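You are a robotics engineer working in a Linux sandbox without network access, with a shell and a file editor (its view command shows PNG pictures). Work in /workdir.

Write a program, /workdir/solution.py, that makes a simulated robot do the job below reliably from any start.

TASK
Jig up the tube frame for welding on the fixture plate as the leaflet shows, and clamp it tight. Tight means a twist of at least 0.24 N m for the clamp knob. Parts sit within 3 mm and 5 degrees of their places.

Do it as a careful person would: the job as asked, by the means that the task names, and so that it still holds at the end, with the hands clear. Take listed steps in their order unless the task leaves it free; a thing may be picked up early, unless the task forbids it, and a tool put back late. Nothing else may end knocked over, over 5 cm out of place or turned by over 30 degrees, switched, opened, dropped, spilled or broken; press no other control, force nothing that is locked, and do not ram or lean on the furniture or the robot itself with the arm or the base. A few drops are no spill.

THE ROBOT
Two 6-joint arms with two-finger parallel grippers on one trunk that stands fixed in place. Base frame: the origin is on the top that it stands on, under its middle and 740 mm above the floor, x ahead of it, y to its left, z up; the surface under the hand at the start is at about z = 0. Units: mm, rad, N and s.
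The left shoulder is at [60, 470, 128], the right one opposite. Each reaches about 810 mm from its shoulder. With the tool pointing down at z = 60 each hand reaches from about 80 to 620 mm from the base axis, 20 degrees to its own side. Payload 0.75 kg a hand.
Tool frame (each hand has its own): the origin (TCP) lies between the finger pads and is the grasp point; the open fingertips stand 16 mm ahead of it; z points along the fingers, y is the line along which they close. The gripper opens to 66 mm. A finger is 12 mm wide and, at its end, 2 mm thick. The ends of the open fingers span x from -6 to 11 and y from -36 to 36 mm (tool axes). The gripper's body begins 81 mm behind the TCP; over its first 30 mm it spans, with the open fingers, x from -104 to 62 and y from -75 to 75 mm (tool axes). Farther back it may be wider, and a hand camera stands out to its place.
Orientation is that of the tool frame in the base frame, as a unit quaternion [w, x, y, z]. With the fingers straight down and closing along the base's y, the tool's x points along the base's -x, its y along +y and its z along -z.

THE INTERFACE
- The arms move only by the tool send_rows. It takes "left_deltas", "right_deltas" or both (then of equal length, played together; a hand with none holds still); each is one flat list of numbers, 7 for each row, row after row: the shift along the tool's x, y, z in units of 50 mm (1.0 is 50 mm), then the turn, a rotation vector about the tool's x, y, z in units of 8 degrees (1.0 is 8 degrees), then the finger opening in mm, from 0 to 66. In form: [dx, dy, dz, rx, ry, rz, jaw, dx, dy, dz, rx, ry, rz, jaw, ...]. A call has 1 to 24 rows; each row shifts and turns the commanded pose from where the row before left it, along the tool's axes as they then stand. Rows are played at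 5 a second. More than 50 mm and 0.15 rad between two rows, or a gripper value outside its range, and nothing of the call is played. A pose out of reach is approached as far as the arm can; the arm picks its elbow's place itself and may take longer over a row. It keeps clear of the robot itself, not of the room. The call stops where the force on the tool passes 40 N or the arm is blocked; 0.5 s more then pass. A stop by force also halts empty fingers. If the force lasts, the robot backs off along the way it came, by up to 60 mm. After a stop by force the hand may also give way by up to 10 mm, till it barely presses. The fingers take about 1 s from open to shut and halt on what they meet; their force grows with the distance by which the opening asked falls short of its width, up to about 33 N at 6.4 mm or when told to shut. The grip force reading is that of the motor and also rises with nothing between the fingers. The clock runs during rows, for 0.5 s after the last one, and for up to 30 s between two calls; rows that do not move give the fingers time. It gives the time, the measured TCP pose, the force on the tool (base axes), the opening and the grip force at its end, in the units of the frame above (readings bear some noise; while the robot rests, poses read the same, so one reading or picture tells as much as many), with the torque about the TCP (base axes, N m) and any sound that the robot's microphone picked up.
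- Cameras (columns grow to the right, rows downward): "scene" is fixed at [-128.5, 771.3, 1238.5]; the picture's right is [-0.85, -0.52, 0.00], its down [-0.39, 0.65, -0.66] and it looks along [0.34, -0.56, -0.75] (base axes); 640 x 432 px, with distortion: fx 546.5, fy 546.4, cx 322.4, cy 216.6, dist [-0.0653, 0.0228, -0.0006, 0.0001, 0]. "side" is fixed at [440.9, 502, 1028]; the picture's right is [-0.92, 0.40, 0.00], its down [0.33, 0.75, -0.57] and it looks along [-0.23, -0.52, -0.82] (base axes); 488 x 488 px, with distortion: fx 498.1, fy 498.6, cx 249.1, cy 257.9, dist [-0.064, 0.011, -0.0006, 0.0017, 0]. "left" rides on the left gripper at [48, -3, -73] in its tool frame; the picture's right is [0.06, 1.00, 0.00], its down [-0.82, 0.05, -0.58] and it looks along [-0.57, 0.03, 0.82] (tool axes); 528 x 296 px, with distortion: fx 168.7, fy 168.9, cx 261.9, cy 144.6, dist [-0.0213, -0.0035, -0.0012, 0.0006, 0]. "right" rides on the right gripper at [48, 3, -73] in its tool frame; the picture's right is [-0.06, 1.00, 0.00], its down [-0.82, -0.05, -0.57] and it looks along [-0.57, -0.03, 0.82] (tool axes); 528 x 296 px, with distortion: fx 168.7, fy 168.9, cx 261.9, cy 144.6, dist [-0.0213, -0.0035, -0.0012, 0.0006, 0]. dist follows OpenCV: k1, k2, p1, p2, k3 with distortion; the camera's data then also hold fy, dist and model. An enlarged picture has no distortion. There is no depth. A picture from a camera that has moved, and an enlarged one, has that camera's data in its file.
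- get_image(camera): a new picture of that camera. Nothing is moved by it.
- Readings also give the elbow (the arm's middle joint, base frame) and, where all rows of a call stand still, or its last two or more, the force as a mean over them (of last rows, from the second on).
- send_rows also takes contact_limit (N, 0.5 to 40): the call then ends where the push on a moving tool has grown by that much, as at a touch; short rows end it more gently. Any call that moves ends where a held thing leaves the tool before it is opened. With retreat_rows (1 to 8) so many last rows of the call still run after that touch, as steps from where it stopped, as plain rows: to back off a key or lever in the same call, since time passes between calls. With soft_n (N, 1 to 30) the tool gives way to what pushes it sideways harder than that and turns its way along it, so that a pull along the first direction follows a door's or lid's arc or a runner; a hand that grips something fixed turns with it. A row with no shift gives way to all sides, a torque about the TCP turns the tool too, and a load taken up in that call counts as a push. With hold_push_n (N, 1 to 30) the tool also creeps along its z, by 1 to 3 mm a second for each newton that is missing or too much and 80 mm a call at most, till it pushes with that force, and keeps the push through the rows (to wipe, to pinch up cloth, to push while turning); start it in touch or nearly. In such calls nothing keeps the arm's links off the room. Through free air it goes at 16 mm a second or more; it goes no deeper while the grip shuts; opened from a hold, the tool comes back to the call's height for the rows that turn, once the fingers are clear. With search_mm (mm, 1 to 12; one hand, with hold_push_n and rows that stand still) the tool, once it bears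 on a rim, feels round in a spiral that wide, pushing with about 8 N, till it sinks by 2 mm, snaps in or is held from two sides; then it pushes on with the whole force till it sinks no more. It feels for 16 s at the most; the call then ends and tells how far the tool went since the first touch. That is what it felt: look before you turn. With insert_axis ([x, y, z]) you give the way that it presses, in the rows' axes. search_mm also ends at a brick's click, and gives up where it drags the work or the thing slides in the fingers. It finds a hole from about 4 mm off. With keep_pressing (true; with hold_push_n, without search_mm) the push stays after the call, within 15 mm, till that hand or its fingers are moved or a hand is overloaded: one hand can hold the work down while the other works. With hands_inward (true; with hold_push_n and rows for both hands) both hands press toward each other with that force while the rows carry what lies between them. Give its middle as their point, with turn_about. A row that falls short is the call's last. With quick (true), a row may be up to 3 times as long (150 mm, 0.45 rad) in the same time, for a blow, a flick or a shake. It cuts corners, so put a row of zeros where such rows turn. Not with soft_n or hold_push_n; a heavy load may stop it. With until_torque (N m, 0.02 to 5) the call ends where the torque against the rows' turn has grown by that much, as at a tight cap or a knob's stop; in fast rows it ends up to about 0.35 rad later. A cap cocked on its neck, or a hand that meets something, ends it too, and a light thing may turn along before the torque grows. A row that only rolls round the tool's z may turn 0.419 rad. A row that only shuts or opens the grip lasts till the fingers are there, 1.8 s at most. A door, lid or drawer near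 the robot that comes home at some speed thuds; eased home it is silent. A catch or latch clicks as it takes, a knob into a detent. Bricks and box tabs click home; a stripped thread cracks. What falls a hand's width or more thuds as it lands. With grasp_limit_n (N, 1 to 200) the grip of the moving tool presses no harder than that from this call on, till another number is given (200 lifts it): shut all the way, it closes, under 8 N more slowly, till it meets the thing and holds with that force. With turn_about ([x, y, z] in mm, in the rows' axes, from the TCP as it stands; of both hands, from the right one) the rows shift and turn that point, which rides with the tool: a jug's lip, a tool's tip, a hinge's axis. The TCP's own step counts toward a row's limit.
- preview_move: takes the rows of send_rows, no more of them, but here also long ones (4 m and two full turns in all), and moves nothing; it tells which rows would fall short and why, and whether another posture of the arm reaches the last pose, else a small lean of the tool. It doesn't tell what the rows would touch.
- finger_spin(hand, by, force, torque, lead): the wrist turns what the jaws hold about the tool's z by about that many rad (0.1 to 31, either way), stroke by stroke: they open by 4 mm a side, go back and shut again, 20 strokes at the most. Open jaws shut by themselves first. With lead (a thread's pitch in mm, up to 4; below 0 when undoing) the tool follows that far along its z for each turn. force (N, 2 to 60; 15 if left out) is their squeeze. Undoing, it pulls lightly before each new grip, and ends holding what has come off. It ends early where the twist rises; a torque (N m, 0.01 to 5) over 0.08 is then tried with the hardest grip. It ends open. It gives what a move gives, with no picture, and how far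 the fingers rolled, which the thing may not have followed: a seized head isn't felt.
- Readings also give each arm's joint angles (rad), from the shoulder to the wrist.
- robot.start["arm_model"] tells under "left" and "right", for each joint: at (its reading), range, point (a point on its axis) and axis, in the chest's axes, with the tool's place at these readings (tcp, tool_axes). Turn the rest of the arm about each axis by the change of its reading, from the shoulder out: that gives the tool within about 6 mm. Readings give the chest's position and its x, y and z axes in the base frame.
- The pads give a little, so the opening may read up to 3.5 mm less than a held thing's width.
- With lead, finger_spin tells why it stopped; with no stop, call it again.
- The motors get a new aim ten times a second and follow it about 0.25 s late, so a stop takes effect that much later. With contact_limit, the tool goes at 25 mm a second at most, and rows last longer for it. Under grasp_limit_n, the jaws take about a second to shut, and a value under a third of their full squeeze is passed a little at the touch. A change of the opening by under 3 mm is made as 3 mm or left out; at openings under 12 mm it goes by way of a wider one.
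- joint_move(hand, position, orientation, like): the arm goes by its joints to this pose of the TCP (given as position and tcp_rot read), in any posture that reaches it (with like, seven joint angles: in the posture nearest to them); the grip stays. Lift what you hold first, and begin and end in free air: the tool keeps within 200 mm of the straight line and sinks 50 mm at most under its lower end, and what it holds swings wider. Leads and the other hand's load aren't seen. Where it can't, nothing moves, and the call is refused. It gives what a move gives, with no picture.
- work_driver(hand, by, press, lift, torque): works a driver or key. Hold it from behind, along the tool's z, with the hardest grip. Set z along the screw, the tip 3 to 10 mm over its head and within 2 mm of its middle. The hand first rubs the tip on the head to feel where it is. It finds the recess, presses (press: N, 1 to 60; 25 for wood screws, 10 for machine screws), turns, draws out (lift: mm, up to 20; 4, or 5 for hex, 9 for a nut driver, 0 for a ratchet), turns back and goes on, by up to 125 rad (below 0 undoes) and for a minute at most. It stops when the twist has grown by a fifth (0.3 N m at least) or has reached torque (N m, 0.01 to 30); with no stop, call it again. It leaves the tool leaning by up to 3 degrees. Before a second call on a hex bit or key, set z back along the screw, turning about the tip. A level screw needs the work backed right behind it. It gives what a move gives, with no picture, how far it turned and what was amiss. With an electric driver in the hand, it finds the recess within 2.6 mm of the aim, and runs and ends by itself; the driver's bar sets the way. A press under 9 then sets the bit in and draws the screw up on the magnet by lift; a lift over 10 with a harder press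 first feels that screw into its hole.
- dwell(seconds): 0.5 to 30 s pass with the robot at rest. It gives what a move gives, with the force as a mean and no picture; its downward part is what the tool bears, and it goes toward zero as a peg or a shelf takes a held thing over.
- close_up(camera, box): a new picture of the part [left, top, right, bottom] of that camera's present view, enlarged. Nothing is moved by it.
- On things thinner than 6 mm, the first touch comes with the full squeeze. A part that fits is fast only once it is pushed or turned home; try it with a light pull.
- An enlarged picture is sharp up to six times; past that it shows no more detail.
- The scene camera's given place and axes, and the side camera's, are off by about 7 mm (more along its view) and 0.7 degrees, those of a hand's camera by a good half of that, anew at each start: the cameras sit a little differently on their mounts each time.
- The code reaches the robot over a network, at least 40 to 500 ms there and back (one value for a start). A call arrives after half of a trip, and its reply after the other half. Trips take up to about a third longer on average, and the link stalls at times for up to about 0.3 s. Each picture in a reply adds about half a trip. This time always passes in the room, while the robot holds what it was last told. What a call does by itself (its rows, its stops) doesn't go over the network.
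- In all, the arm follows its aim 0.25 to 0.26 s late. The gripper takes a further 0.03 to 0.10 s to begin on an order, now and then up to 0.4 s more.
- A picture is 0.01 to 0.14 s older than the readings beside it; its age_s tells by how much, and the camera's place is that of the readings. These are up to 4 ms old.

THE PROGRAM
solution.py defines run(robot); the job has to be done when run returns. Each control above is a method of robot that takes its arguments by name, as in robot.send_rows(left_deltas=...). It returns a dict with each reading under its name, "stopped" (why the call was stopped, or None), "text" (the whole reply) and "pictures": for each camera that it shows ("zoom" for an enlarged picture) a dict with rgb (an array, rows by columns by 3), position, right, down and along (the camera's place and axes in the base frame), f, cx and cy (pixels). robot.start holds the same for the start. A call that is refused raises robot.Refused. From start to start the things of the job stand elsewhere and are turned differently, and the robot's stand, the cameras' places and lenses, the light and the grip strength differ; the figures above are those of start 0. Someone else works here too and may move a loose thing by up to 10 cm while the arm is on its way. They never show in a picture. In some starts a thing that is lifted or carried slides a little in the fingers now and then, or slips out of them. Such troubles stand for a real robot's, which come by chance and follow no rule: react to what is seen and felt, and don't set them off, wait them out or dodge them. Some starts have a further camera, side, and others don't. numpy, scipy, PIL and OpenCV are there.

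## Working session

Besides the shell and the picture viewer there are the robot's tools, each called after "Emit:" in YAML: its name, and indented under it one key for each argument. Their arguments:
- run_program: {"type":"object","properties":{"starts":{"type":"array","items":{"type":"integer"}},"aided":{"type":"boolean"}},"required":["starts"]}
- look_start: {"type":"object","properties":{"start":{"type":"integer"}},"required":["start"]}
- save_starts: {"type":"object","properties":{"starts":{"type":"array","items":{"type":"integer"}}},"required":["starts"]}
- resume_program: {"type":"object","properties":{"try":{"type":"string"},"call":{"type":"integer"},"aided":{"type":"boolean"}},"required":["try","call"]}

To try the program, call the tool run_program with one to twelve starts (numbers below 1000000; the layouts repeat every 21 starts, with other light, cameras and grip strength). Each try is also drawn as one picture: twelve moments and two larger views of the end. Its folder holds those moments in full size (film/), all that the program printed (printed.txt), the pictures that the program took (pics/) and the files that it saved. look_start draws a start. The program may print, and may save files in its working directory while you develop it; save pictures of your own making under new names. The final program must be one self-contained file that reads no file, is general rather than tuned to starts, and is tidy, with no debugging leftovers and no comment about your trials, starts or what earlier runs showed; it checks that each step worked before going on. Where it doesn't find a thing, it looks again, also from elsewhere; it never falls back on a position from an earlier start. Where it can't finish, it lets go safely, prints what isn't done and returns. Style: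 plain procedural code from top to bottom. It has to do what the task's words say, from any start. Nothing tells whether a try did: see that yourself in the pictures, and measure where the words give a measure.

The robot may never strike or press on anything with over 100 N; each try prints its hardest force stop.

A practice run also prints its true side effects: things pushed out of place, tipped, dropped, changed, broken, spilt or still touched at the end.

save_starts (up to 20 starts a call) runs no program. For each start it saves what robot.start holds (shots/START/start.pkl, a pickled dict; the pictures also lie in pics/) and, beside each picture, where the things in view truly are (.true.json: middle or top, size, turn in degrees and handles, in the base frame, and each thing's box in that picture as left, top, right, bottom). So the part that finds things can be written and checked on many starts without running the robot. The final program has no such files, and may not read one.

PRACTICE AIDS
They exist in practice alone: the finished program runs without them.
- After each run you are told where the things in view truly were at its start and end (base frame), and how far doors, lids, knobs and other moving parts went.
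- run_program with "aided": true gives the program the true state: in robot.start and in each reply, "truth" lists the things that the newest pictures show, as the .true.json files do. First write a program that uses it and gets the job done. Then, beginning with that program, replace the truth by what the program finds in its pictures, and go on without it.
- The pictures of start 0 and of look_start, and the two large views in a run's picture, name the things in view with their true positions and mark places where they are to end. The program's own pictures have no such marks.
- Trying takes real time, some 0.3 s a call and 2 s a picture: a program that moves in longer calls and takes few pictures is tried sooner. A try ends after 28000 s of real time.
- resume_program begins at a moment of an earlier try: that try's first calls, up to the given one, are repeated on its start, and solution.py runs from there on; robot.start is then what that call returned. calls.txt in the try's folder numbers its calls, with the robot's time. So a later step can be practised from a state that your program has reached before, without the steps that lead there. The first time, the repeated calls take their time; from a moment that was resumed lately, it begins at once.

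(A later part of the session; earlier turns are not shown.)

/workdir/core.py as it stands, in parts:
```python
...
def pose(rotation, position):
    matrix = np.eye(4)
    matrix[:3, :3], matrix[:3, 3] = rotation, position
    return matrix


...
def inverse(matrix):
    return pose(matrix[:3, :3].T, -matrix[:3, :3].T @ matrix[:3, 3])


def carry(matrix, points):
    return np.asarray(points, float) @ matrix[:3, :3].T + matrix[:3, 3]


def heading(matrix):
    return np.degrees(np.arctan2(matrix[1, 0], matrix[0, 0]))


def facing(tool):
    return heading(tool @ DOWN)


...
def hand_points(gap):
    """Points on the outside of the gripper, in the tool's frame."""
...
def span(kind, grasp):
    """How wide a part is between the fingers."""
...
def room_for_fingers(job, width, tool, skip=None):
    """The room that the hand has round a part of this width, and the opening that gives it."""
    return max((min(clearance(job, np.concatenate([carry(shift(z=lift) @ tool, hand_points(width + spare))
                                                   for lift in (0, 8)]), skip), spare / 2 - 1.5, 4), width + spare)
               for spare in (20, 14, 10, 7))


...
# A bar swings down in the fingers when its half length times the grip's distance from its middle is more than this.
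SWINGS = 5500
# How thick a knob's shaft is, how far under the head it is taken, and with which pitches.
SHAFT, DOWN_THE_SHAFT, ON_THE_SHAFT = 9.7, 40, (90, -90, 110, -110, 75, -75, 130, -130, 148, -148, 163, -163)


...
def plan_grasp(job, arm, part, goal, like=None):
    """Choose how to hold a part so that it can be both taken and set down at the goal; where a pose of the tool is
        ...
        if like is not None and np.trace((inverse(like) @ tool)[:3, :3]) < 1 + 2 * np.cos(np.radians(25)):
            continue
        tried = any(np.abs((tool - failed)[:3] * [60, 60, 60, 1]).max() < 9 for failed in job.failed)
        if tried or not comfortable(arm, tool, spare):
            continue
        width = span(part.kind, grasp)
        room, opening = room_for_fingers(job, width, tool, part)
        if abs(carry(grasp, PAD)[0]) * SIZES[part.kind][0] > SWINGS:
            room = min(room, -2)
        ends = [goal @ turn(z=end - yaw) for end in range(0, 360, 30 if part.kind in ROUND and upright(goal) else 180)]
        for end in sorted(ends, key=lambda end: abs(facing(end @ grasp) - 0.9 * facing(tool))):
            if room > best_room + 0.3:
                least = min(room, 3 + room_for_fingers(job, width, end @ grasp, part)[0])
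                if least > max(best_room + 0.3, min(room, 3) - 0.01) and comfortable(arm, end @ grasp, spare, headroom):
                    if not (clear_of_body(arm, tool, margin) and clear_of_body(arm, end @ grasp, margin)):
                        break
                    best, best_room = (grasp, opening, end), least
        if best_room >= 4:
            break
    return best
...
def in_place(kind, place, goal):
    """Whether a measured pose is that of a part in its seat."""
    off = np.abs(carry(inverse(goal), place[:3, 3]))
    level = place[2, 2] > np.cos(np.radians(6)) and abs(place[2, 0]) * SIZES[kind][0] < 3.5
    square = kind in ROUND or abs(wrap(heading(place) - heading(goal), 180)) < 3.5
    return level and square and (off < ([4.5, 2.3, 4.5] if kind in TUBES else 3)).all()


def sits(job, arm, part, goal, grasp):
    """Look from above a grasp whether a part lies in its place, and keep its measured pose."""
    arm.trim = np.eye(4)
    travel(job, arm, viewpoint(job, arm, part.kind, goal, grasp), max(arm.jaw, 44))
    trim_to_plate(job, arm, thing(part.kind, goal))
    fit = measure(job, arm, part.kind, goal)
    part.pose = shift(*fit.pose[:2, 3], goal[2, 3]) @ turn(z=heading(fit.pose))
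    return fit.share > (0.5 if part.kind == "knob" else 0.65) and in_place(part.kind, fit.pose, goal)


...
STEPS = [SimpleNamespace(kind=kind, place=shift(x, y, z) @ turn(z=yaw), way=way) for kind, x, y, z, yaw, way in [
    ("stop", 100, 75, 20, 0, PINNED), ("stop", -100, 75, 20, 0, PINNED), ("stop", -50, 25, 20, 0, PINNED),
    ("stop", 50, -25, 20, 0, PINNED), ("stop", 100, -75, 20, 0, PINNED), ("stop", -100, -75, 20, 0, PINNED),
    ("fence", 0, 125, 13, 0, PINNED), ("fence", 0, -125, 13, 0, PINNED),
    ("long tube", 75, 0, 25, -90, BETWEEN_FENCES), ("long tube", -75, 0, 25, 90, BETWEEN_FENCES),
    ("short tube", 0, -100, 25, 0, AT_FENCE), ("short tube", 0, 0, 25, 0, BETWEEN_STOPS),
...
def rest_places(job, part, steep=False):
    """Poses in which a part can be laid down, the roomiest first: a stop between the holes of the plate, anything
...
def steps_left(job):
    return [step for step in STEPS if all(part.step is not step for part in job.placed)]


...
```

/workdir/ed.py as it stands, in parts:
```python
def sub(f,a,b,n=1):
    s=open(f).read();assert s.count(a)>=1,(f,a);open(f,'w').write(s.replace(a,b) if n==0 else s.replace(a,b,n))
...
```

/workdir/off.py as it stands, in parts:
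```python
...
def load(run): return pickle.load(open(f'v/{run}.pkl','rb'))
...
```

```bash
cd /workdir && cat src/g_job.py src/f_lost.py
```

```text
# ---------------------------------------------------------------- the job

PUSH = 2.5
MISHAPS = 12


def straight_down(*heights):
    return [(0, 0, z, 0, 0) for z in heights + (-PUSH,)]


# The ways into the seats. Each row gives the place of the part's leading end along, across and above its seat (mm),
# then the part's tilt and turn about that end (degrees). A tube passes one obstacle at a time and leans on it to
# gain room for the next; a knob first goes through the hole of its strap.
PINNED, LAID_ON, SCREWED = straight_down(16.5, 9, 2), straight_down(2.5), straight_down(37, 31.5, 22, 12, 3)
BETWEEN_FENCES = [(-4, -2, 19, 8, 0), (-4, -2, 10, 8, 0), (-4, -0.3, 10, 8, -1.2), (-4, -0.3, 2, 8, -1.2),
                  (3, 0.5, 2, 8, 0.8), (2.5, 0.5, 1, 0, 0.8), (0, 0, -PUSH, 0, 0)]
AT_FENCE = [(-3, 2.5, 28, 6, 0), (-3, 2.5, 16, 6, 0), (2, 2.5, 16, 6, 0), (1.5, 2.5, 14, 0, 0), (0, 2.5, 6, 0, 0),
            (0, -2.5, 2, 0, 0), (0, -2, -PUSH, 0, 0)]
BETWEEN_STOPS = [(-3, 2.2, 28, 6, 2), (-3, 2.2, 16, 6, 2), (2, 2.2, 16, 6, 2), (1.5, 2.2, 14, 0, 2), (0, 0, 6, 0, 0),
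                 (0, 0, -PUSH, 0, 0)]

# The leaflet's steps: each part with the place of its top on the plate, its turn and its way in.
STEPS = [SimpleNamespace(kind=kind, place=shift(x, y, z) @ turn(z=yaw), way=way) for kind, x, y, z, yaw, way in [
    ("stop", 100, 75, 20, 0, PINNED), ("stop", -100, 75, 20, 0, PINNED), ("stop", -50, 25, 20, 0, PINNED),
    ("stop", 50, -25, 20, 0, PINNED), ("stop", 100, -75, 20, 0, PINNED), ("stop", -100, -75, 20, 0, PINNED),
    ("fence", 0, 125, 13, 0, PINNED), ("fence", 0, -125, 13, 0, PINNED),
    ("long tube", 75, 0, 25, -90, BETWEEN_FENCES), ("long tube", -75, 0, 25, 90, BETWEEN_FENCES),
    ("short tube", 0, -100, 25, 0, AT_FENCE), ("short tube", 0, 0, 25, 0, BETWEEN_STOPS),
    ("short tube", 0, 100, 25, 180, AT_FENCE),
    ("strap", 0, 75, 35, 0, LAID_ON), ("strap", 0, -75, 35, 0, LAID_ON),
    ("knob", 0, 75, 68, 0, SCREWED), ("knob", 0, -75, 68, 0, SCREWED)]]


def rest_places(job, part, steep=False):
    """Poses in which a part can be laid down, the roomiest first: a stop between the holes of the plate, anything
    else on the bench between the arms. A round part that is let go steep, head down, tips onto its side."""
    kind, others, places = part.kind, without(job.loose + job.placed, part), []
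    if kind == "stop":
        spots = carry(job.plate.pose, list(itertools.product(range(-75, 76, 50), range(-100, 101, 50), [0])))
    else:
        spots, others = list(itertools.product(range(190, 421, 20), range(-20, 141, 10), [0])), others + job.fixed
    rests = [shift(z=HEIGHTS[kind]) @ turn(z=yaw) for yaw in {"stop": [0], "knob": []}.get(kind, [0, 25, -25])]
    if kind in ROUND:
        tilt, height = (115, LYING[kind][1] + 2) if steep else LYING[kind]
        rests = rests * (not steep) + [posed(kind, (0, 0, height), yaw, tilt) for yaw in (0, 180, 90, -90)]
    for (x, y, z), rest in itertools.product(spots, rests):
        room = room_among(others, carry(shift(x, y) @ rest, part_points(kind)) * [1, 1, 0] + [0, 0, z + 8])
        if room > 4:
            cost = 0.02 * np.hypot(x - 260, 3 * y) + 2 * abs(rest[1, 0]) - min(room, 50 if kind in ROUND else 18)
            places.append((cost, shift(x, y, z) @ rest))
    unlike = []
    for _, place in sorted(places, key=lambda pair: pair[0]):
        if all(np.abs((place - other)[:3] * [99, 99, 99, 1]).max() > 35 for other in unlike):
            unlike.append(place)
    return unlike[:20]


def lay_down(job, arm, place):
    part = arm.held
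    travel(job, arm, shift(z=25) @ place @ inverse(arm.grip))
    bring(arm, shift(z=5) @ place, pace=10)
    bring(arm, shift(z=-3) @ place, pace=4, learn=False)
    part.pose = shift(*miss(held_pose(arm), place)[:2]) @ place
    let_go(job, arm)
    job.loose.append(part)
    job.astray = None


def lay_out(job, part, goal):
    """Move a part to a place on the bench from which the right arm can take it to its goal. Gives whether there was a way."""
    go_home(job)
    later = SimpleNamespace(**{**vars(job), "loose": without(job.loose, part)})
    arms = sorted((job.right, job.left), key=lambda arm: abs(arm.points[0][1] - part.pose[1, 3]))
    for steep in (False, True) if part.pose[2, 2] < -0.5 else (False,):
        for place, arm in itertools.product(rest_places(job, part, steep), arms):
            if plan_grasp(job, arm, part, place) and (steep or plan_grasp(later, job.right, thing(part.kind, place), goal)):
                lay_down(job, arm, pick_up(job, arm, part, place))
                return True
    return False


def put_aside(job, arm):
    """Lay down what a hand holds: on a free place of the bench, or else on what lies under it."""
    spin = np.degrees(np.arctan2(arm.grip[1, 0], arm.grip[1, 1]))
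    for rest, end in itertools.product(rest_places(job, arm.held), (spin, spin + 180)):
        tool = rest @ turn(z=end) @ inverse(arm.grip)
        if comfortable(arm, tool) and room_for_fingers(job, span(arm.held.kind, inverse(arm.grip)), tool)[0] > 0:
            return lay_down(job, arm, rest @ turn(z=end))
    try:
        play(arm, steps_to(arm.aim, shift(z=-outline(arm.held.kind, held_pose(arm))[:, 2].min()) @ arm.aim, 5), contact_limit=8)
    except Trouble:
        anchor(arm)
    if arm.held:
        arm.held.pose = held_pose(arm)
        let_go(job, arm)


def free_hands(job):
    """After a mishap, get both hands empty and clear of everything."""
    for arm in sorted((job.right, job.left), key=lambda arm: bool(arm.held)):
        if not arm.held and arm.jaw < arm.gap - 5:
            play(arm, [arm.aim], jaw=min(OPEN, arm.gap + 10))
            move(arm, within_reach(arm, where(arm) @ shift(z=-30)), pace=10, learn=False)
        if where(arm)[2, 3] < 140:
            lift_off(arm)
        anchor(arm)
        if arm.held:
            put_aside(job, arm)


def locate(job, kind, goal):
    """The part to use next: one that has gone astray or lies on its side comes before any other."""
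    job.astray = job.astray or next((part for part in job.loose if part.kind == kind and not upright(part.pose)), None)
    near = (job.astray.pose if job.astray else goal)[:3, 3]
    return not job.astray and find(job, kind, near) or hunt(job, kind, near)


def ready_to_take(job, part, goal):
    """Whether the right arm can take a part straight to its goal. A tube is gripped true only when it lies on the bench."""
    take_turn(job, job.right)
    return (part.kind not in TUBES or upright(part.pose) and part.pose[2, 3] < 31) and plan_grasp(job, job.right, part, goal)


def fetch(job, part, goal):
    """Get a part into the right hand so that it can be seated; one that is hemmed in waits until its like are gone.
    Gives the part and its goal, turned to suit the grip."""
    kind = part.kind
    if toppled(part):
        set_upright(job, part)
        return part, goal
    for _ in range(4):
        if ready_to_take(job, part, goal):
            return part, pick_up(job, job.right, part, goal)
        if lay_out(job, part, goal):
            part = part if upright(part.pose) else locate(job, kind, goal)
        else:
            spare = [other for other in without(job.loose, part) if other.kind == kind and upright(other.pose)]
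            if not spare:
                break
            part, job.astray = spare[0], None
    job.astray = part
    raise Trouble("there is no way to take the " + kind)


def put_in_place(job, step):
    """Fetch a part, seat it and see that it sits."""
    arm, kind, goal = job.right, step.kind, job.plate.pose @ step.place
    anchor(arm)
    part = locate(job, kind, goal)
    if in_place(kind, part.pose, goal):
        job.loose = without(job.loose, part)
    else:
        part, end = fetch(job, part, goal)
        seat(job, arm, step, end)
        part.pose, grasp = end, inverse(arm.grip)
        DEBUG("seated", kind, d6(inverse(end) @ held_pose(arm)))
        let_go(job, arm)
        if not sits(job, arm, part, end, grasp):
            raise Trouble("the %s does not sit" % kind)
    part.step, part.tight, job.astray = step, False, None
    job.placed.append(part)


def lying_over(job, part):
    """The straps and knobs that keep the fingers from a placed part, the uppermost first."""
    return [other for other in reversed(job.placed) if other.pose[2, 3] > part.pose[2, 3] + 5
            and room_among([other], outline(part.kind, part.pose)) < 55]


def inspect(job):
    """See that the tubes and straps that are not yet clamped are still in their places. One that has shifted is uncovered."""
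    take_turn(job, job.right)
    for part in [part for part in reversed(job.placed) if part.kind in TUBES + ("strap",)]:
        above, goal = lying_over(job, part), job.plate.pose @ part.step.place
        if any(other.tight for other in above) or above and part.kind == "long tube":
            continue
        grasp = grasp_of(part.kind, 0, 0, 180 * (abs(heading(goal)) > 135))
        if not sits(job, job.right, part, goal, grasp) and not (above and in_place(part.kind, part.pose, goal)):
            for other in above:
                job.placed, job.loose = without(job.placed, other), job.loose + [other]
                lay_out(job, other, job.plate.pose @ other.step.place)
            job.placed, job.astray = without(job.placed, part), part
            raise Trouble("a %s has shifted" % part.kind)
    job.shaken = False


def set_up(job):
    """Calibrate both arms on the plate and take stock of the bench."""
    move(job.left, HOME["left"])
    job.plate = job.plate or find_plate(job.right)
    job.fixed = [job.plate]
    for arm in (job.right, job.left):
        take_turn(job, arm)
        calibrate(arm, job.plate)
        if arm is job.right:
            arm.wall = find_wall(arm)
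        for name, point, yaw in STRIPS[:6]:
            view = name == arm.name and survey(job, arm, point, yaw)
            if view:
                note(job, view, np.array(point), 330)
    job.fixed += rack_under(job.loose)
    job.ready = True


def steps_left(job):
    return [step for step in STEPS if all(part.step is not step for part in job.placed)]


def slack_knobs(job):
    return [part for part in job.placed if part.kind == "knob" and not part.tight]


def work(job):
    """Do all that is left of the job."""
    free_hands(job)
    if not job.ready:
        set_up(job)
    while steps_left(job) or slack_knobs(job):
        if job.shaken and not job.astray:
            inspect(job)
        if slack_knobs(job):
            tighten(job, job.right, slack_knobs(job)[0])
        else:
            put_in_place(job, steps_left(job)[0])


def finish(job):
    """Work on after each mishap; in the end take the hands away and say what is left undone."""
    for _ in range(MISHAPS):
        try:
            work(job)
            break
        except Exception as trouble:
            print("Mishap: %s." % trouble)
            ON_TROUBLE(job, trouble)
            job.shaken = job.shaken or bool(job.astray)
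            job.failed, job.trying = [] if job.trying is None else job.failed + [job.trying], None
    for _ in range(3):
        try:
            free_hands(job)
            go_home(job)
            break
        except Exception as trouble:
            print("Mishap while leaving: %s." % trouble)
    undone = ["place a " + step.kind for step in steps_left(job)] + ["tighten a knob" for _ in slack_knobs(job)]
    print("Not done: %s." % ", ".join(undone) if undone else "The frame is jigged up and clamped.")


def new_job(robot):
    return SimpleNamespace(left=make_arm(robot, "left"), right=make_arm(robot, "right"), plate=None,
                           fixed=[], loose=[], placed=[], astray=None, trying=None, failed=[], shaken=False, ready=False)


# ---------------------------------------------------------------- looking for a part that may lie in any pose

# The tilt of a round part that lies on its side, and the height of its coloured body's middle then.
LYING = {"stop": (90, 12), "knob": (76, 17.5)}


def evidence(job, view, kind, point, reach, known):
    """How much each ray that passes near a point speaks for a part that is not among the known, laid onto the bench:
    one layer for its coloured body and, of a knob, one for its steel shaft."""
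    eye = view.pose[:3, 3]
    half = min(1.5 * (reach + SIZES[kind][0] + 40), 400)
    grain = max(1, half / 150)
    corner = (eye + (point - eye) * eye[2] / (eye[2] - point[2]))[:2] - half
    (top, bare), (_, new), (_, off_plate) = [from_above(view, corner, (2 * half, 2 * half), 0, grain, screens) for screens in (
        known, [other for other in known if other.kind == kind], [job.plate])]
    like = likeness(top, view.white, kind)
    if kind in TUBES:
        bright, plate = np.log(top[..., 1] + 0.002), bare & ~off_plate
        ground = np.where(plate, bright, np.median(bright[plate]) if plate.any() else 0)
        ground = cv2.resize(ndimage.median_filter(ground[::5, ::5], int(18 / grain)), bright.shape)
        like *= np.where(off_plate, bright > np.median(bright) - 1.3, np.clip(3 * (bright - ground) - 1, 0, 1))
        new = bare = bare & ~ndimage.maximum_filter(cv2.blur(like * bare, (int(70 / grain),) * 2) > 0.7, int(90 / grain))
    layers = [like * new - (1 - like) * (bare + 0.1) * (0.25 if kind == "stop" else 1)]
    if kind == "knob":
        steel = likeness(top, view.white, "short tube")
        layers.append(0.6 * bare * (steel - cv2.blur(steel, (int(40 / grain),) * 2)))
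    return SimpleNamespace(eye=eye, corner=corner, grain=grain,
                           layers=[cv2.GaussianBlur(layer.astype(np.float32), (0, 0), 1) for layer in layers])


def agreement(maps, kind, guesses):
    """How much of the evidence a part would cover, for guesses at its middle, its turn and its tilt."""
    turns, total = Rotation.from_euler("ZY", guesses[:, 3:], degrees=True).as_matrix().swapaxes(1, 2), 0
    for seen in maps:
        for skin, layer in zip(SHAPES[kind].skins, seen.layers):
            rays = (skin[:, :3] - middle_of(kind)[:3, 3]) @ turns + guesses[:, None, :3] - seen.eye
            stretch = -seen.eye[2] / rays[..., 2]
            areas = np.maximum(0, -(skin[:, 3:] @ turns * rays).sum(2)) / np.linalg.norm(rays, axis=2) * stretch ** 2
            cells = (seen.eye[:2] + rays[..., :2] * stretch[..., None] - seen.corner) / seen.grain
            total += (areas * sample(layer, cells[..., ::-1])).sum(1) / (np.linalg.norm(skin[:, 3:], axis=1).sum() / 4)
    return total / len(maps)


def middle_of(kind):
    """The middle of a part's coloured body, in the part's frame."""
    return shift(z=-(13 if kind == "knob" else SHOULDERS[kind]) / 2)


def posed(kind, middle, yaw, pitch, roll=0):
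    return shift(*middle) @ turn(z=yaw) @ turn(y=pitch) @ turn(x=roll) @ inverse(middle_of(kind))


def rough_pose(job, views, kind, point, reach, known):
    """The middle, turn and tilt of a part that the colours show within reach of a point, or None.
    Random guesses are improved step by step."""
    random, maps = np.random.default_rng(0), [evidence(job, view, kind, point, reach, known) for view in views]
    middles = []
    for seen in maps:
        cells = random.permutation(np.argwhere(seen.layers[0] > 0.5).repeat(10, axis=0))[:9000]
        feet = np.c_[cells * seen.grain + seen.corner, np.zeros(len(cells))]
        middles += [middle for middle in feet + (seen.eye - feet) * random.uniform(5, 75, (len(feet), 1)) / seen.eye[2]
                    if np.hypot(*(middle - point)[:2]) < reach and on_bench(job, kind, middle)]
    if not middles:
        return None
    middles = random.permutation(middles)[:3000]
    guesses = np.c_[middles, random.uniform(-90, 90, (len(middles), 2)) * [1, 2 * (kind in ROUND)]]
    scores = agreement(maps, kind, guesses)
    guesses, scores = guesses[np.argsort(-scores)[:40]], -np.sort(-scores)[:40]
    for size in np.geomspace(8, 0.5, 120):
        steps = random.normal(0, size, guesses.shape) * (random.random(guesses.shape) < 0.5)
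        tried = guesses + steps * np.r_[1, 1, 1, np.full(2, 57 / SIZES[kind][0])]
        tried[:, 2] = np.clip(tried[:, 2], 4, 85)
        gained = agreement(maps, kind, tried)
        guesses[gained > scores], scores = tried[gained > scores], np.maximum(scores, gained)
    return guesses[scores.argmax()] if scores.max() > 0.2 else None


def merit(fit):
    """The edge points that a fit has found, less a part of those that it has missed."""
    return fit.count * (1 - 0.4 * (1 - fit.share) / (fit.share + 1e-6))


def exact_pose(job, views, kind, guess):
    """The fit of a part's edges near a rough guess; of a round part, every direction is tried."""
    middle, (yaw, pitch) = guess[:3], guess[3:]
    others = standing_over(job, thing(kind, posed(kind, middle, 0, 0)))
    if kind in ROUND:
        around = level_moves(7, 7, range(0, 60, 10) if kind == "knob" else [0])
        starts = [search_shift(views, kind, posed(kind, middle + [0, 0, up], 0, 0), around, others) for up in range(-6, 15, 2)]
        starts += [posed(kind, middle + [0, 0, up], 0, pitch) for pitch in (0, 180) for up in (0, -6, 6, 12)]
        starts += [posed(kind, middle + [0, 0, up], yaw, pitch + more) for up in (0, -4, -8, -12) for more in (-12, -6, 0, 6, 12)]
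        starts += [posed(kind, middle, yaw, pitch) for pitch in (25, 52, LYING[kind][0], 120) for yaw in range(0, 360, 20)]
    else:
        starts = [posed(kind, middle + [0, 0, up], yaw, wrap(tilt, 180), roll) for tilt in (0, pitch) for up in (-4, 0, 4, 8)
                  for roll in range(0, {"fence": 360, "strap": 180}.get(kind, 1), 18)]
    spread = np.array([4, 4, 4, 0.01 if kind in TUBES else 10, 10, 0.01 if kind == "stop" else 5])
    moves = [turn(z=spin) for spin in range(0, 60, 10)] if kind in ROUND else level_moves(8, 2)
    about, coarse, fine = middle_of(kind), (5, 4, 3, 2, 1.2), (3, 2, 1.5, 1, 0.7, 0.6)
    fits = [fit_pose(views, kind, start if kind == "stop" else search_shift(views, kind, start, moves, others), spread, others,
                     coarse, about=about) for start in starts]
    best = max((fit_pose(views, kind, fit.pose, spread, others, fine, about=about)
                for fit in sorted(fits, key=merit)[-10:]), key=merit)
    for jolt in np.random.default_rng(0).normal(0, 0.4, (40, 6)) * spread:
        start = best.pose @ about @ shift(*jolt[:3]) @ turn(*jolt[3:]) @ inverse(about)
        best = max(best, fit_pose(views, kind, start, spread, others, fine, about=about), key=merit)
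    return best


def look_round(job, kind, guess):
    """Views from three sides of the place where a part is guessed to be."""
    point = guess[:3]
    arm, views = job.right if point[1] < 50 else job.left, []
    take_turn(job, arm)
    arm.trim = np.eye(4)
    yaws = [0] * (kind in ROUND) + [wrap(guess[3] + 60, 180) + 30 - back for back in (0, 180)] + [0, 90, -90]
    for yaw, (pitch, aside) in itertools.product(yaws, ((22, 0), (-15, 70), (-15, -70), (5, 90), (5, -90), (0, 0))):
        goal = vantage(arm, carry(shift(*point) @ turn(z=yaw), [0, aside, 0]), yaw, pitch, max(225 - point[2], 170))
        if goal is not None and len(views) < 3 and abs(yaw) < 150 and all(
                np.linalg.norm(miss(goal @ arm.mount, view.pose)[:3]) > 75 for view in views):
            travel(job, arm, goal, OPEN)
            views.append(look_at(arm, point + (SIZES[kind][0] + 50) * circle(1, 0, count=8)[:, :3]))
    return views


def pin_down(job, kind, guess, known):
    """The part that closer looks find near a guess, or None."""
    for _ in range(2):
        views, point = look_round(job, kind, guess), guess[:3]
        guess = rough_pose(job, views, kind, point, 50 + SIZES[kind][0] / 2, known) if len(views) > 1 else None
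        if guess is None:
            return None
        if np.linalg.norm(guess[:2] - point[:2]) < 25:
            break
    fit = exact_pose(job, views, kind, guess)
    place = fit.pose @ middle_of(kind)
    DEBUG("pin", kind, fit, views, place[:3, 3], place[2, :3] * 57, heading(place))
    if kind == "strap" and place[2, 2] < 0:
        place = place @ turn(x=180)
    if upright(place) and abs(place[2, 0]) * SIZES[kind][0] < 3:
        place = shift(*place[:3, 3]) @ turn(z=heading(place))
    sure = fit.share > (0.5 if kind in TUBES else 0.45) and fit.count > 90
    return thing(kind, place @ inverse(middle_of(kind))) if sure else None


def hunt(job, kind, near):
    """Seek a part that may lie anywhere and anyhow, first round the point where it was last."""
    job.loose, job.astray = without(job.loose, job.astray), None
    name, across = ("right", 90) if near[1] < 50 else ("left", -90)
    mistaken = [thing("stop", job.plate.pose @ shift(*bush)) for bush in HOLES[BUSHES]]
    for name, point, yaw in [(name, near[:2], 0), (name, near[:2], across)] + strips_from(near):
        view = survey(job, getattr(job, name), point, yaw)
        for _ in range(3 if view else 0):
            guess = rough_pose(job, [view], kind, np.r_[point, 30], 300, job.loose + job.placed + mistaken)
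            if guess is None:
                break
            part = pin_down(job, kind, guess, job.loose + job.placed)
            if part:
                job.astray = part
                note(job, view, np.array(point), 200, TUBES + ("strap",))
                job.loose.append(part)
                return part
            mistaken.append(thing(kind, posed(kind, guess[:3], *guess[3:])))
    raise Trouble("no %s was found" % kind)
```

```bash
cd /workdir && sed -n 294,350p src/f_hand.py; cat t8.py; cat head.txt; cat final.py
```

```text
        goal = next((back for back in backs if angles_for(arm, back) is not None), goal)
        if room_among(job.placed, carry(goal, hand_points(44))) > 12:
            break
    return within_reach(arm, goal)


def sink_to(arm, tool, push):
    """Make up what friction holds back on the way down to a pose, short of a push of so many newtons.
    Gives how far the tool then stays above it."""
    for _ in range(3):
        short = miss(where(arm), tool)[2]
        if short < 1.2 or arm.push > push:
            break
        play(arm, [shift(z=-min(short, 4)) @ arm.aim] * 3)
    return miss(where(arm), tool)[2]


def reach_down(arm, tool, height):
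    """Come down on a grasp from a height above it."""
    move(arm, shift(z=height) @ tool, pace=12, rest=2)
    if np.linalg.norm(miss(tool, where(arm))[:2]) > 1.3:
        move(arm, shift(z=height - 4) @ tool, pace=12, rest=2)
    move(arm, tool, pace=8, rest=2, learn=False)
    if sink_to(arm, tool, 12) > 3.5:
        raise Trouble("something is in the way of the fingers")


def has_moved(view, kind, place, others):
    """Whether the colour of a bar shows it shifted along its length from a pose."""
    length = SIZES[kind][0]
    points = carry(place, np.outer(np.arange(-length - 100, length + 100), [1, 0, 0]))
    like = likeness(sample(view.image, project(view, points)[None])[0], view.white, kind) - 0.5
    covered = np.convolve(like * visible(view, points, others, 5), np.ones(2 * length), "valid")
    return covered.max() > covered[94:107].max() + 2


def shut_on(arm, part, grasp):
    """Shut the fingers on a part and reckon how it lies in them. Gives a view of it."""
    play(arm, [arm.aim], jaw=0)
    if abs(arm.gap - span(part.kind, grasp) + 1) > 3:
        raise Trouble("the fingers missed the " + part.kind)
    off = six_of(inverse(where(arm)) @ part.pose @ grasp)
    DEBUG("grasp", part.kind, off * [1, 1, 1, 57, 57, 57], arm.gap, "pitch %.0f yaw %.0f" % (np.degrees(np.arccos(-grasp[2, 2])), facing(where(arm))))
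    arm.grip = nudge(off * [1, 0, 1, 0, 1, 0]) @ inverse(grasp)
    return look_at(arm, outline(part.kind, held_pose(arm)), 10)


def pick_up(job, arm, part, goal):
    """Take a part so that it can be set down at the goal. Gives the goal, turned to suit the grip."""
    take_turn(job, arm)
    arm.trim = np.eye(4)
    plan = plan_grasp(job, arm, part, goal)
    for _ in range(3):
        if plan is None:
            raise Trouble("there is no room to take the " + part.kind)
        job.trying = tool = part.pose @ plan[0]
        travel(job, arm, viewpoint(job, arm, part.kind, part.pose, plan[0]), max(plan[1], 44))
# nominal first plans over all logged layouts: which grasps are chosen (body check by a rough model)
import pickle,sys,glob,collections,numpy as np
import core
from core import *
core.DEBUG=lambda *a:None
core.clear_of_body=lambda *a:True
seen=set()
for f in sorted(glob.glob('runs/050_*/state_00.pkl')+glob.glob('runs/03[67]_*/state_00.pkl')):
    run=f.split('/')[1];lay=int(run.split('start')[1])%21
    if lay in seen: continue
    seen.add(lay);job,n=pickle.load(open(f,'rb'));arm=job.right;out=[]
    for t in job.loose+[job.plate]: t.solids=SHAPES[t.kind].solids
    for step in STEPS[:8]+STEPS[13:]:
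        goal=job.plate.pose@step.place;parts=[p for p in job.loose if p.kind==step.kind]
        if not parts: continue
        part=min(parts,key=lambda p:np.linalg.norm(p.pose[:2,3]-goal[:2,3]));plan=plan_grasp(job,arm,part,goal)
        if plan is None: out.append(step.kind[:3]+' NONE')
        else:
            tool=part.pose@plan[0];out.append('%.0f/%.0f'%(facing(tool),np.degrees(np.arccos(-tool[2,2]))))
            for name,T in (('view',viewpoint(arm,part.kind,part.pose,plan[0])),('sits',viewpoint(arm,part.kind,plan[2],plan[0]))):
                if angles_for(arm,T) is None: out.append(name+'!')
        job.loose=without(job.loose,part);job.placed.append(thing(step.kind,goal))
    print(lay,' '.join(out),flush=True)
"""Jig up the tube frame on the fixture plate as the leaflet shows, and clamp it.

Both arms first calibrate themselves and their cameras on the plate's grid of holes. Each part is then found by its
colour, measured by its edges, gripped, measured again in the fingers, led into its seat and checked there: stops,
fences, long tubes, short tubes, straps, knobs. The right arm does the seating; the left passes it what lies too far
off. A part that slips or is moved is sought anew, and a bar that has toppled is righted from hand to hand.
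Lengths are in mm, and poses are 4 x 4 matrices in the base frame.
"""
import glob,re,ast
text=''.join(open(f).read() for f in sorted(glob.glob('src/*.py')))
text=''.join(l for l in text.splitlines(True) if not re.match(r'\s*(DEBUG|ON_TROUBLE)\(',l))
text=open('head.txt').read()+text+'''

def run(robot):
    finish(new_job(robot))
'''
tree=ast.parse(text)
open('solution.py','w').write(text)
names=[n.name for n in tree.body if isinstance(n,ast.FunctionDef)]+[t.id for n in tree.body if isinstance(n,ast.Assign) for t in ast.walk(n.targets[0]) if isinstance(t,ast.Name)]
print('unused',[n for n in names if len(re.findall(r'\b%s\b'%n,text))<2],'twice',{n for n in names if names.count(n)>1})
print(len(text.splitlines()),'lines; longer than 130:',[i+1 for i,l in enumerate(text.splitlines()) if len(l)>130])
```

```bash
cd /workdir && cat ed.py build.sh t3.py; ls runs/057_start35 | head -40; grep -n -i "mishap\|grasp stop" runs/057_start35/printed.txt | head -30; cat dev_common.py | head -60
```

```text
def sub(f,a,b,n=1):
    s=open(f).read();assert s.count(a)>=1,(f,a);open(f,'w').write(s.replace(a,b) if n==0 else s.replace(a,b,n))
def cut(f,a,b,new):
    s=open(f).read();i=s.index(a);j=s.index(b,i+1) if b else len(s);open(f,'w').write(s[:i]+new+s[j:])
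#!/bin/bash
cat src/*.py dev_common.py $1 > solution.py
cat src/*.py > core.py
python3 -c "import ast;ast.parse(open('solution.py').read())"
from off import *
import core
core.DEBUG=lambda *a:None
core.clear_of_body=lambda arm,goal,spare:True
def options(job,part):
    n=[]
    for g,yaw in grasps_for(job,part):
        tool=part.pose@g
        if comfortable(job.right,tool):
            r,o=room_for_fingers(job,span(part.kind,g),tool,part)
            n.append('%s%d/%d/%.0f'%('S' if span(part.kind,g)<10 else 'H',np.degrees(np.arccos(-g[2,2])),facing(tool),r))
    return n
D,L,job=loadrun(sys.argv[1],int(sys.argv[2]));part=job.astray
print(job.right.wall[:2,3],part.pose,options(job,part))
t=time.time();print(plan_grasp(job,job.right,part,job.plate.pose@STEPS[15].place) is not None,[int(plan_grasp(job,job.right,part,p) is not None) for st in (0,1) for p in rest_places(job,part,st)[:6]],time.time()-t)
i=int(sys.argv[3]);T=L[i].fits[0][1];sheet([draw(L[k],[model(L[k],part.kind,T)]) for k in (i-2,i-1,i)],['a']*3,cols=3,scale=.42)
calls.txt
film
film.png
log.pkl
notes.txt
pics
printed.txt
solution.py
state_00.pkl
state_01.pkl
state_02.pkl
state_03.pkl
state_04.pkl
state_05.pkl
state_06.pkl
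state_07.pkl
state_08.pkl
state_09.pkl
state_10.pkl
state_11.pkl
state_12.pkl
state_13.pkl
state_14.pkl
state_15.pkl
state_16.pkl
state_50.pkl
state_51.pkl
state_52.pkl
2:Mishap: the stop slipped out of the fingers.
3:Mishap: the stop slipped out of the fingers.
4:Mishap: stopped in row 6 (right hand): the force on the tool passed its limit at 44 N (the readings are from after the stop); the commanded pose is now the measured one.


import pickle, time
np.set_printoptions(suppress=True, linewidth=200, precision=2)
LOG = []; CALLS = []; TAG = ['']
def d6(T): return six_of(T)*[1,1,1,57.3,57.3,57.3]
KIND={'round stop':'stop','fence bar':'fence','clamp strap':'strap','clamp knob':'knob','long tube':'long tube','short tube':'short tube'}
def truth_things(T):
    T=T['things'] if isinstance(T,dict) else T
    return [thing(KIND[t['name']],shift(*t['centre'][:2],t['foot_top_z'][1])@turn(z=t['yaw']+(90 if t['name']=='fence bar' else 0))) for t in T if t['name'] in KIND]
def keep(name, view, **k):
    d = dict(vars(view)); d['image'] = np.round(view.image**(1/2.2)*255).astype(np.uint8); d.update(k); d['name'] = name; d['call']=len(CALLS)
    LOG.append(d)
_play, _look = play, look
def play(arm, aims, jaw=None, **o):
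    try: r = _play(arm, aims, jaw, **o)
    except Trouble as t:
        DEBUG('TROUBLE', arm.name, str(t)[:90], where(arm)[:3, 3], arm.gap, 'rows %d' % len(aims), np.array(arm.robot.last.get(arm.name+'_force',[0])), np.array(arm.robot.last.get(arm.name+'_moment',[0]))*10, arm.robot.said[arm.robot.said.find("out of reach")-60:][:330] if "out of reach" in arm.robot.said else "".replace('\n',' ')); raise
    CALLS.append(dict(tag=TAG[0], arm=arm.name, aim=aims[-1], n=len(aims), angles=arm.angles, true=where(arm), o=o, lag=arm.lag.copy(), r={k: v for k, v in r.items() if k not in ('pictures', 'truth')}))
    return r
def look(arm, box=None):
    v = _look(arm, box); keep(TAG[0], v, arm=arm.name, tool=where(arm), truth=arm.robot.last.get('truth'), n=arm.robot.n); return v
EXTRA = {}
class Counting:
    def __init__(s, robot): s.r = robot; s.n = 0; s.start = robot.start; s.Refused = robot.Refused
    def __getattr__(s, name):
        def call(**k):
            s.n += 1
            s.last = getattr(s.r, name)(**k)
            if name=='send_rows': s.said = s.last['text']
            return s.last
        return call
def save_state(job, step):
    robot = job.right.robot
    for a in (job.left, job.right): a.robot = None
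    for p in job.placed: p.number=[s is p.step for s in STEPS].index(True)
    pickle.dump((job, robot.n), open('state_%02d.pkl' % step, 'wb'))
    for a in (job.left, job.right): a.robot = robot
    EXTRA.update(plate=job.plate.pose, right=job.right.calibration, left=job.left.calibration)
    DEBUG('STATE', str(step), 'call %d' % robot.n)
def upgrade(job):
    for t in job.loose+job.placed+[job.plate]: t.solids=SHAPES[t.kind].solids
    if not hasattr(job,'fixed'):
        job.fixed=[job.plate]+rack_under(job.loose);job.astray=None;job.shaken=False;job.ready=True
        for k,p in enumerate(job.placed): p.number=k;p.tight=True
    for p in job.placed: p.step=STEPS[p.number]
    if len(job.fixed)==2: job.fixed+=[thing('sleeve',p.pose) for p in job.loose if p.kind=='knob' and upright(p.pose)]
    if not hasattr(job,'failed'):
        job.failed=[];job.trying=None;job.left.wall=shift(y=-700);job.right.wall=shift(400,job.right.wall)@turn(z=heading(job.plate.pose))
def load_state(robot, run, step):
    job, robot.n = pickle.load(open('/workdir/runs/%s/state_%02d.pkl' % (run, step), 'rb'))
    for a in (job.left, job.right): a.robot = robot
    upgrade(job)
    EXTRA.update(plate=job.plate.pose, right=job.right.calibration, left=job.left.calibration)
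    return job
_put=put_in_place;SAVED=set();UNTIL=[99]
def put_in_place(job,step):
    k=[s is step for s in STEPS].index(True);TAG[0]=step.kind
    if k>=UNTIL[0]: print('until');raise Halt
    if k not in SAVED:
```

```bash
cd /workdir && cat > e41.py <<'EOF'
from ed import *
f='src/f_hand.py'
sub(f,'''    return fit.share > (0.5 if part.kind == "knob" else 0.65) and in_place(part.kind, fit.pose, goal)''',
'''    return fit.share > {"knob": 0.5, "short tube": 0.55}.get(part.kind, 0.65) and in_place(part.kind, fit.pose, goal)''')
sub(f,'''            room = min(room, -2)
        ends =''','''            room = min(room, -2)
        if part is job.astray and carry(inverse(job.plate.pose) @ tool, hand_points(opening))[:, 0].max() > LEAFLET:
            room = min(room, 0.6)
        ends =''')
sub(f,'''SWINGS = 5500
''','''SWINGS = 5500
# From this far behind the plate's middle on, the leaflet's board may be in the way of the hand.
LEAFLET = 310
''')
EOF
python3 e41.py && ./build.sh exp6.py && grep -n "grasp stop\|TROUBLE\|STATE\|pin stop" runs/057_start35/notes.txt | head -30
cat > t9.py <<'EOF'
import pickle,sys,numpy as np
import core
from core import *
np.set_printoptions(suppress=True,precision=1)
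core.DEBUG=lambda *a:None
core.clear_of_body=lambda *a:True
job,n=pickle.load(open('runs/057_start35/state_52.pkl','rb'))
for p in job.placed: p.step=STEPS[p.number]
part=job.astray;print(part.kind,part.pose,len(job.placed),job.plate.pose[:3,3],heading(job.plate.pose))
goal=job.plate.pose@steps_left(job)[0].place
for L in (9999,310):
    core.LEAFLET=L
    for g in [goal]+rest_places(job,part)[:3]:
        plan=plan_grasp(job,job.right,part,g)
        if plan:
            tool=part.pose@plan[0];print(L,facing(tool),tool[:3,2],carry(tool,hand_points(plan[1]))[:,0].max(),room_for_fingers(job,span('stop',plan[0]),tool,part))
        else: print(L,None)
EOF
python3 t9.py
```

```text
5:23 STATE 0 call 50
9:30 grasp stop [0.0 -0.3 -1.9 0.0 -0.0 0.2] 22.9 pitch 0 yaw 90
22:41 STATE 1 call 76
26:46 grasp stop [-0.3 -1.0 -1.5 -0.0 -0.0 0.0] 22.9 pitch 0 yaw 90
28:47 TROUBLE right the stop slipped out of the fingers [435.6 -371.7 100.4] 0.0 rows 15 [-0.3 0.4 -0.5] [-0.2 0.0 0.0] 
30:47 STATE 50 call 87
39:52 pin stop sh0.69 n247 #36 [490.9 -416.3 31.3] [-57.0 -0.1 -1.2] 179.3
42:58 grasp stop [-1.0 -0.2 -3.3 -0.1 -0.2 0.0] 22.8 pitch 90 yaw -5
44:58 TROUBLE right the stop slipped out of the fingers [494.6 -415.9 57.8] 11.1 rows 5 [-1.7 -0.8 -3.5] [-0.6 -2.1 0.3] 
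46:58 STATE 51 call 112
55:65 pin stop sh0.74 n258 #44 [492.3 -414.8 31.2] [-57.0 0.0 0.2] -1.2
58:69 TROUBLE right stopped in row 6 (right hand): the force on the tool passed its limit at 44 N (the reading [508.5 -415.4 91.4] 44.3 rows 6 [-2.9 -1.1 3.3] [0.5 -11.0 0.0] 
60:69 STATE 52 call 136
69:74 pin stop sh0.77 n271 #51 [492.5 -414.9 31.0] [-57.0 -0.0 0.7] -5.6
72:81 grasp stop [-0.5 0.8 -2.3 -0.3 0.2 0.3] 22.8 pitch 112 yaw -5
76:92 pin stop sh0.71 n258 #58 [274.0 -98.2 43.9] [-57.0 -0.0 0.0] -4.5
78:97 grasp stop [0.6 0.3 -1.6 0.0 0.1 0.0] 22.8 pitch 48 yaw 0
93:109 STATE 2 call 200
97:115 grasp stop [-0.2 -0.8 -1.0 0.2 -0.1 -0.1] 22.9 pitch 0 yaw 90
112:127 STATE 3 call 226
116:132 grasp stop [0.4 0.1 -0.2 0.1 -0.4 0.2] 22.9 pitch 0 yaw 90
129:143 STATE 4 call 250
133:149 grasp stop [-0.3 0.2 0.0 -0.1 -0.2 0.2] 22.9 pitch 12 yaw 90
146:160 STATE 5 call 275
150:166 grasp stop [-0.3 1.0 0.4 -0.1 -0.4 0.1] 22.9 pitch 12 yaw 90
163:177 STATE 6 call 300
184:194 STATE 7 call 327
204:210 STATE 8 call 354
227:229 STATE 9 call 384
247:248 STATE 10 call 412
stop [[   0.     0.1    1.   502.2]
 [  -0.     1.    -0.1 -415.8]
 [  -1.     0.     0.    31.4]
 [   0.     0.     0.     1. ]] 1 [ 297.7 -198.4   32. ] 0.04390253920760488
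9999 None
9999 None
9999 -5.179666021539779 [-0.4  0.  -0.9] 659.6843177512892 (4, 44)
9999 -95.1796660215398 [ 0. -0. -1.] 561.1819401143235 (4, 54)
310 None
310 None
310 -5.1796660215397985 [ 0.4 -0.  -0.9] 553.6874841431899 (4, 44)
310 -95.1796660215398 [ 0. -0. -1.] 561.1819401143235 (4, 54)
```

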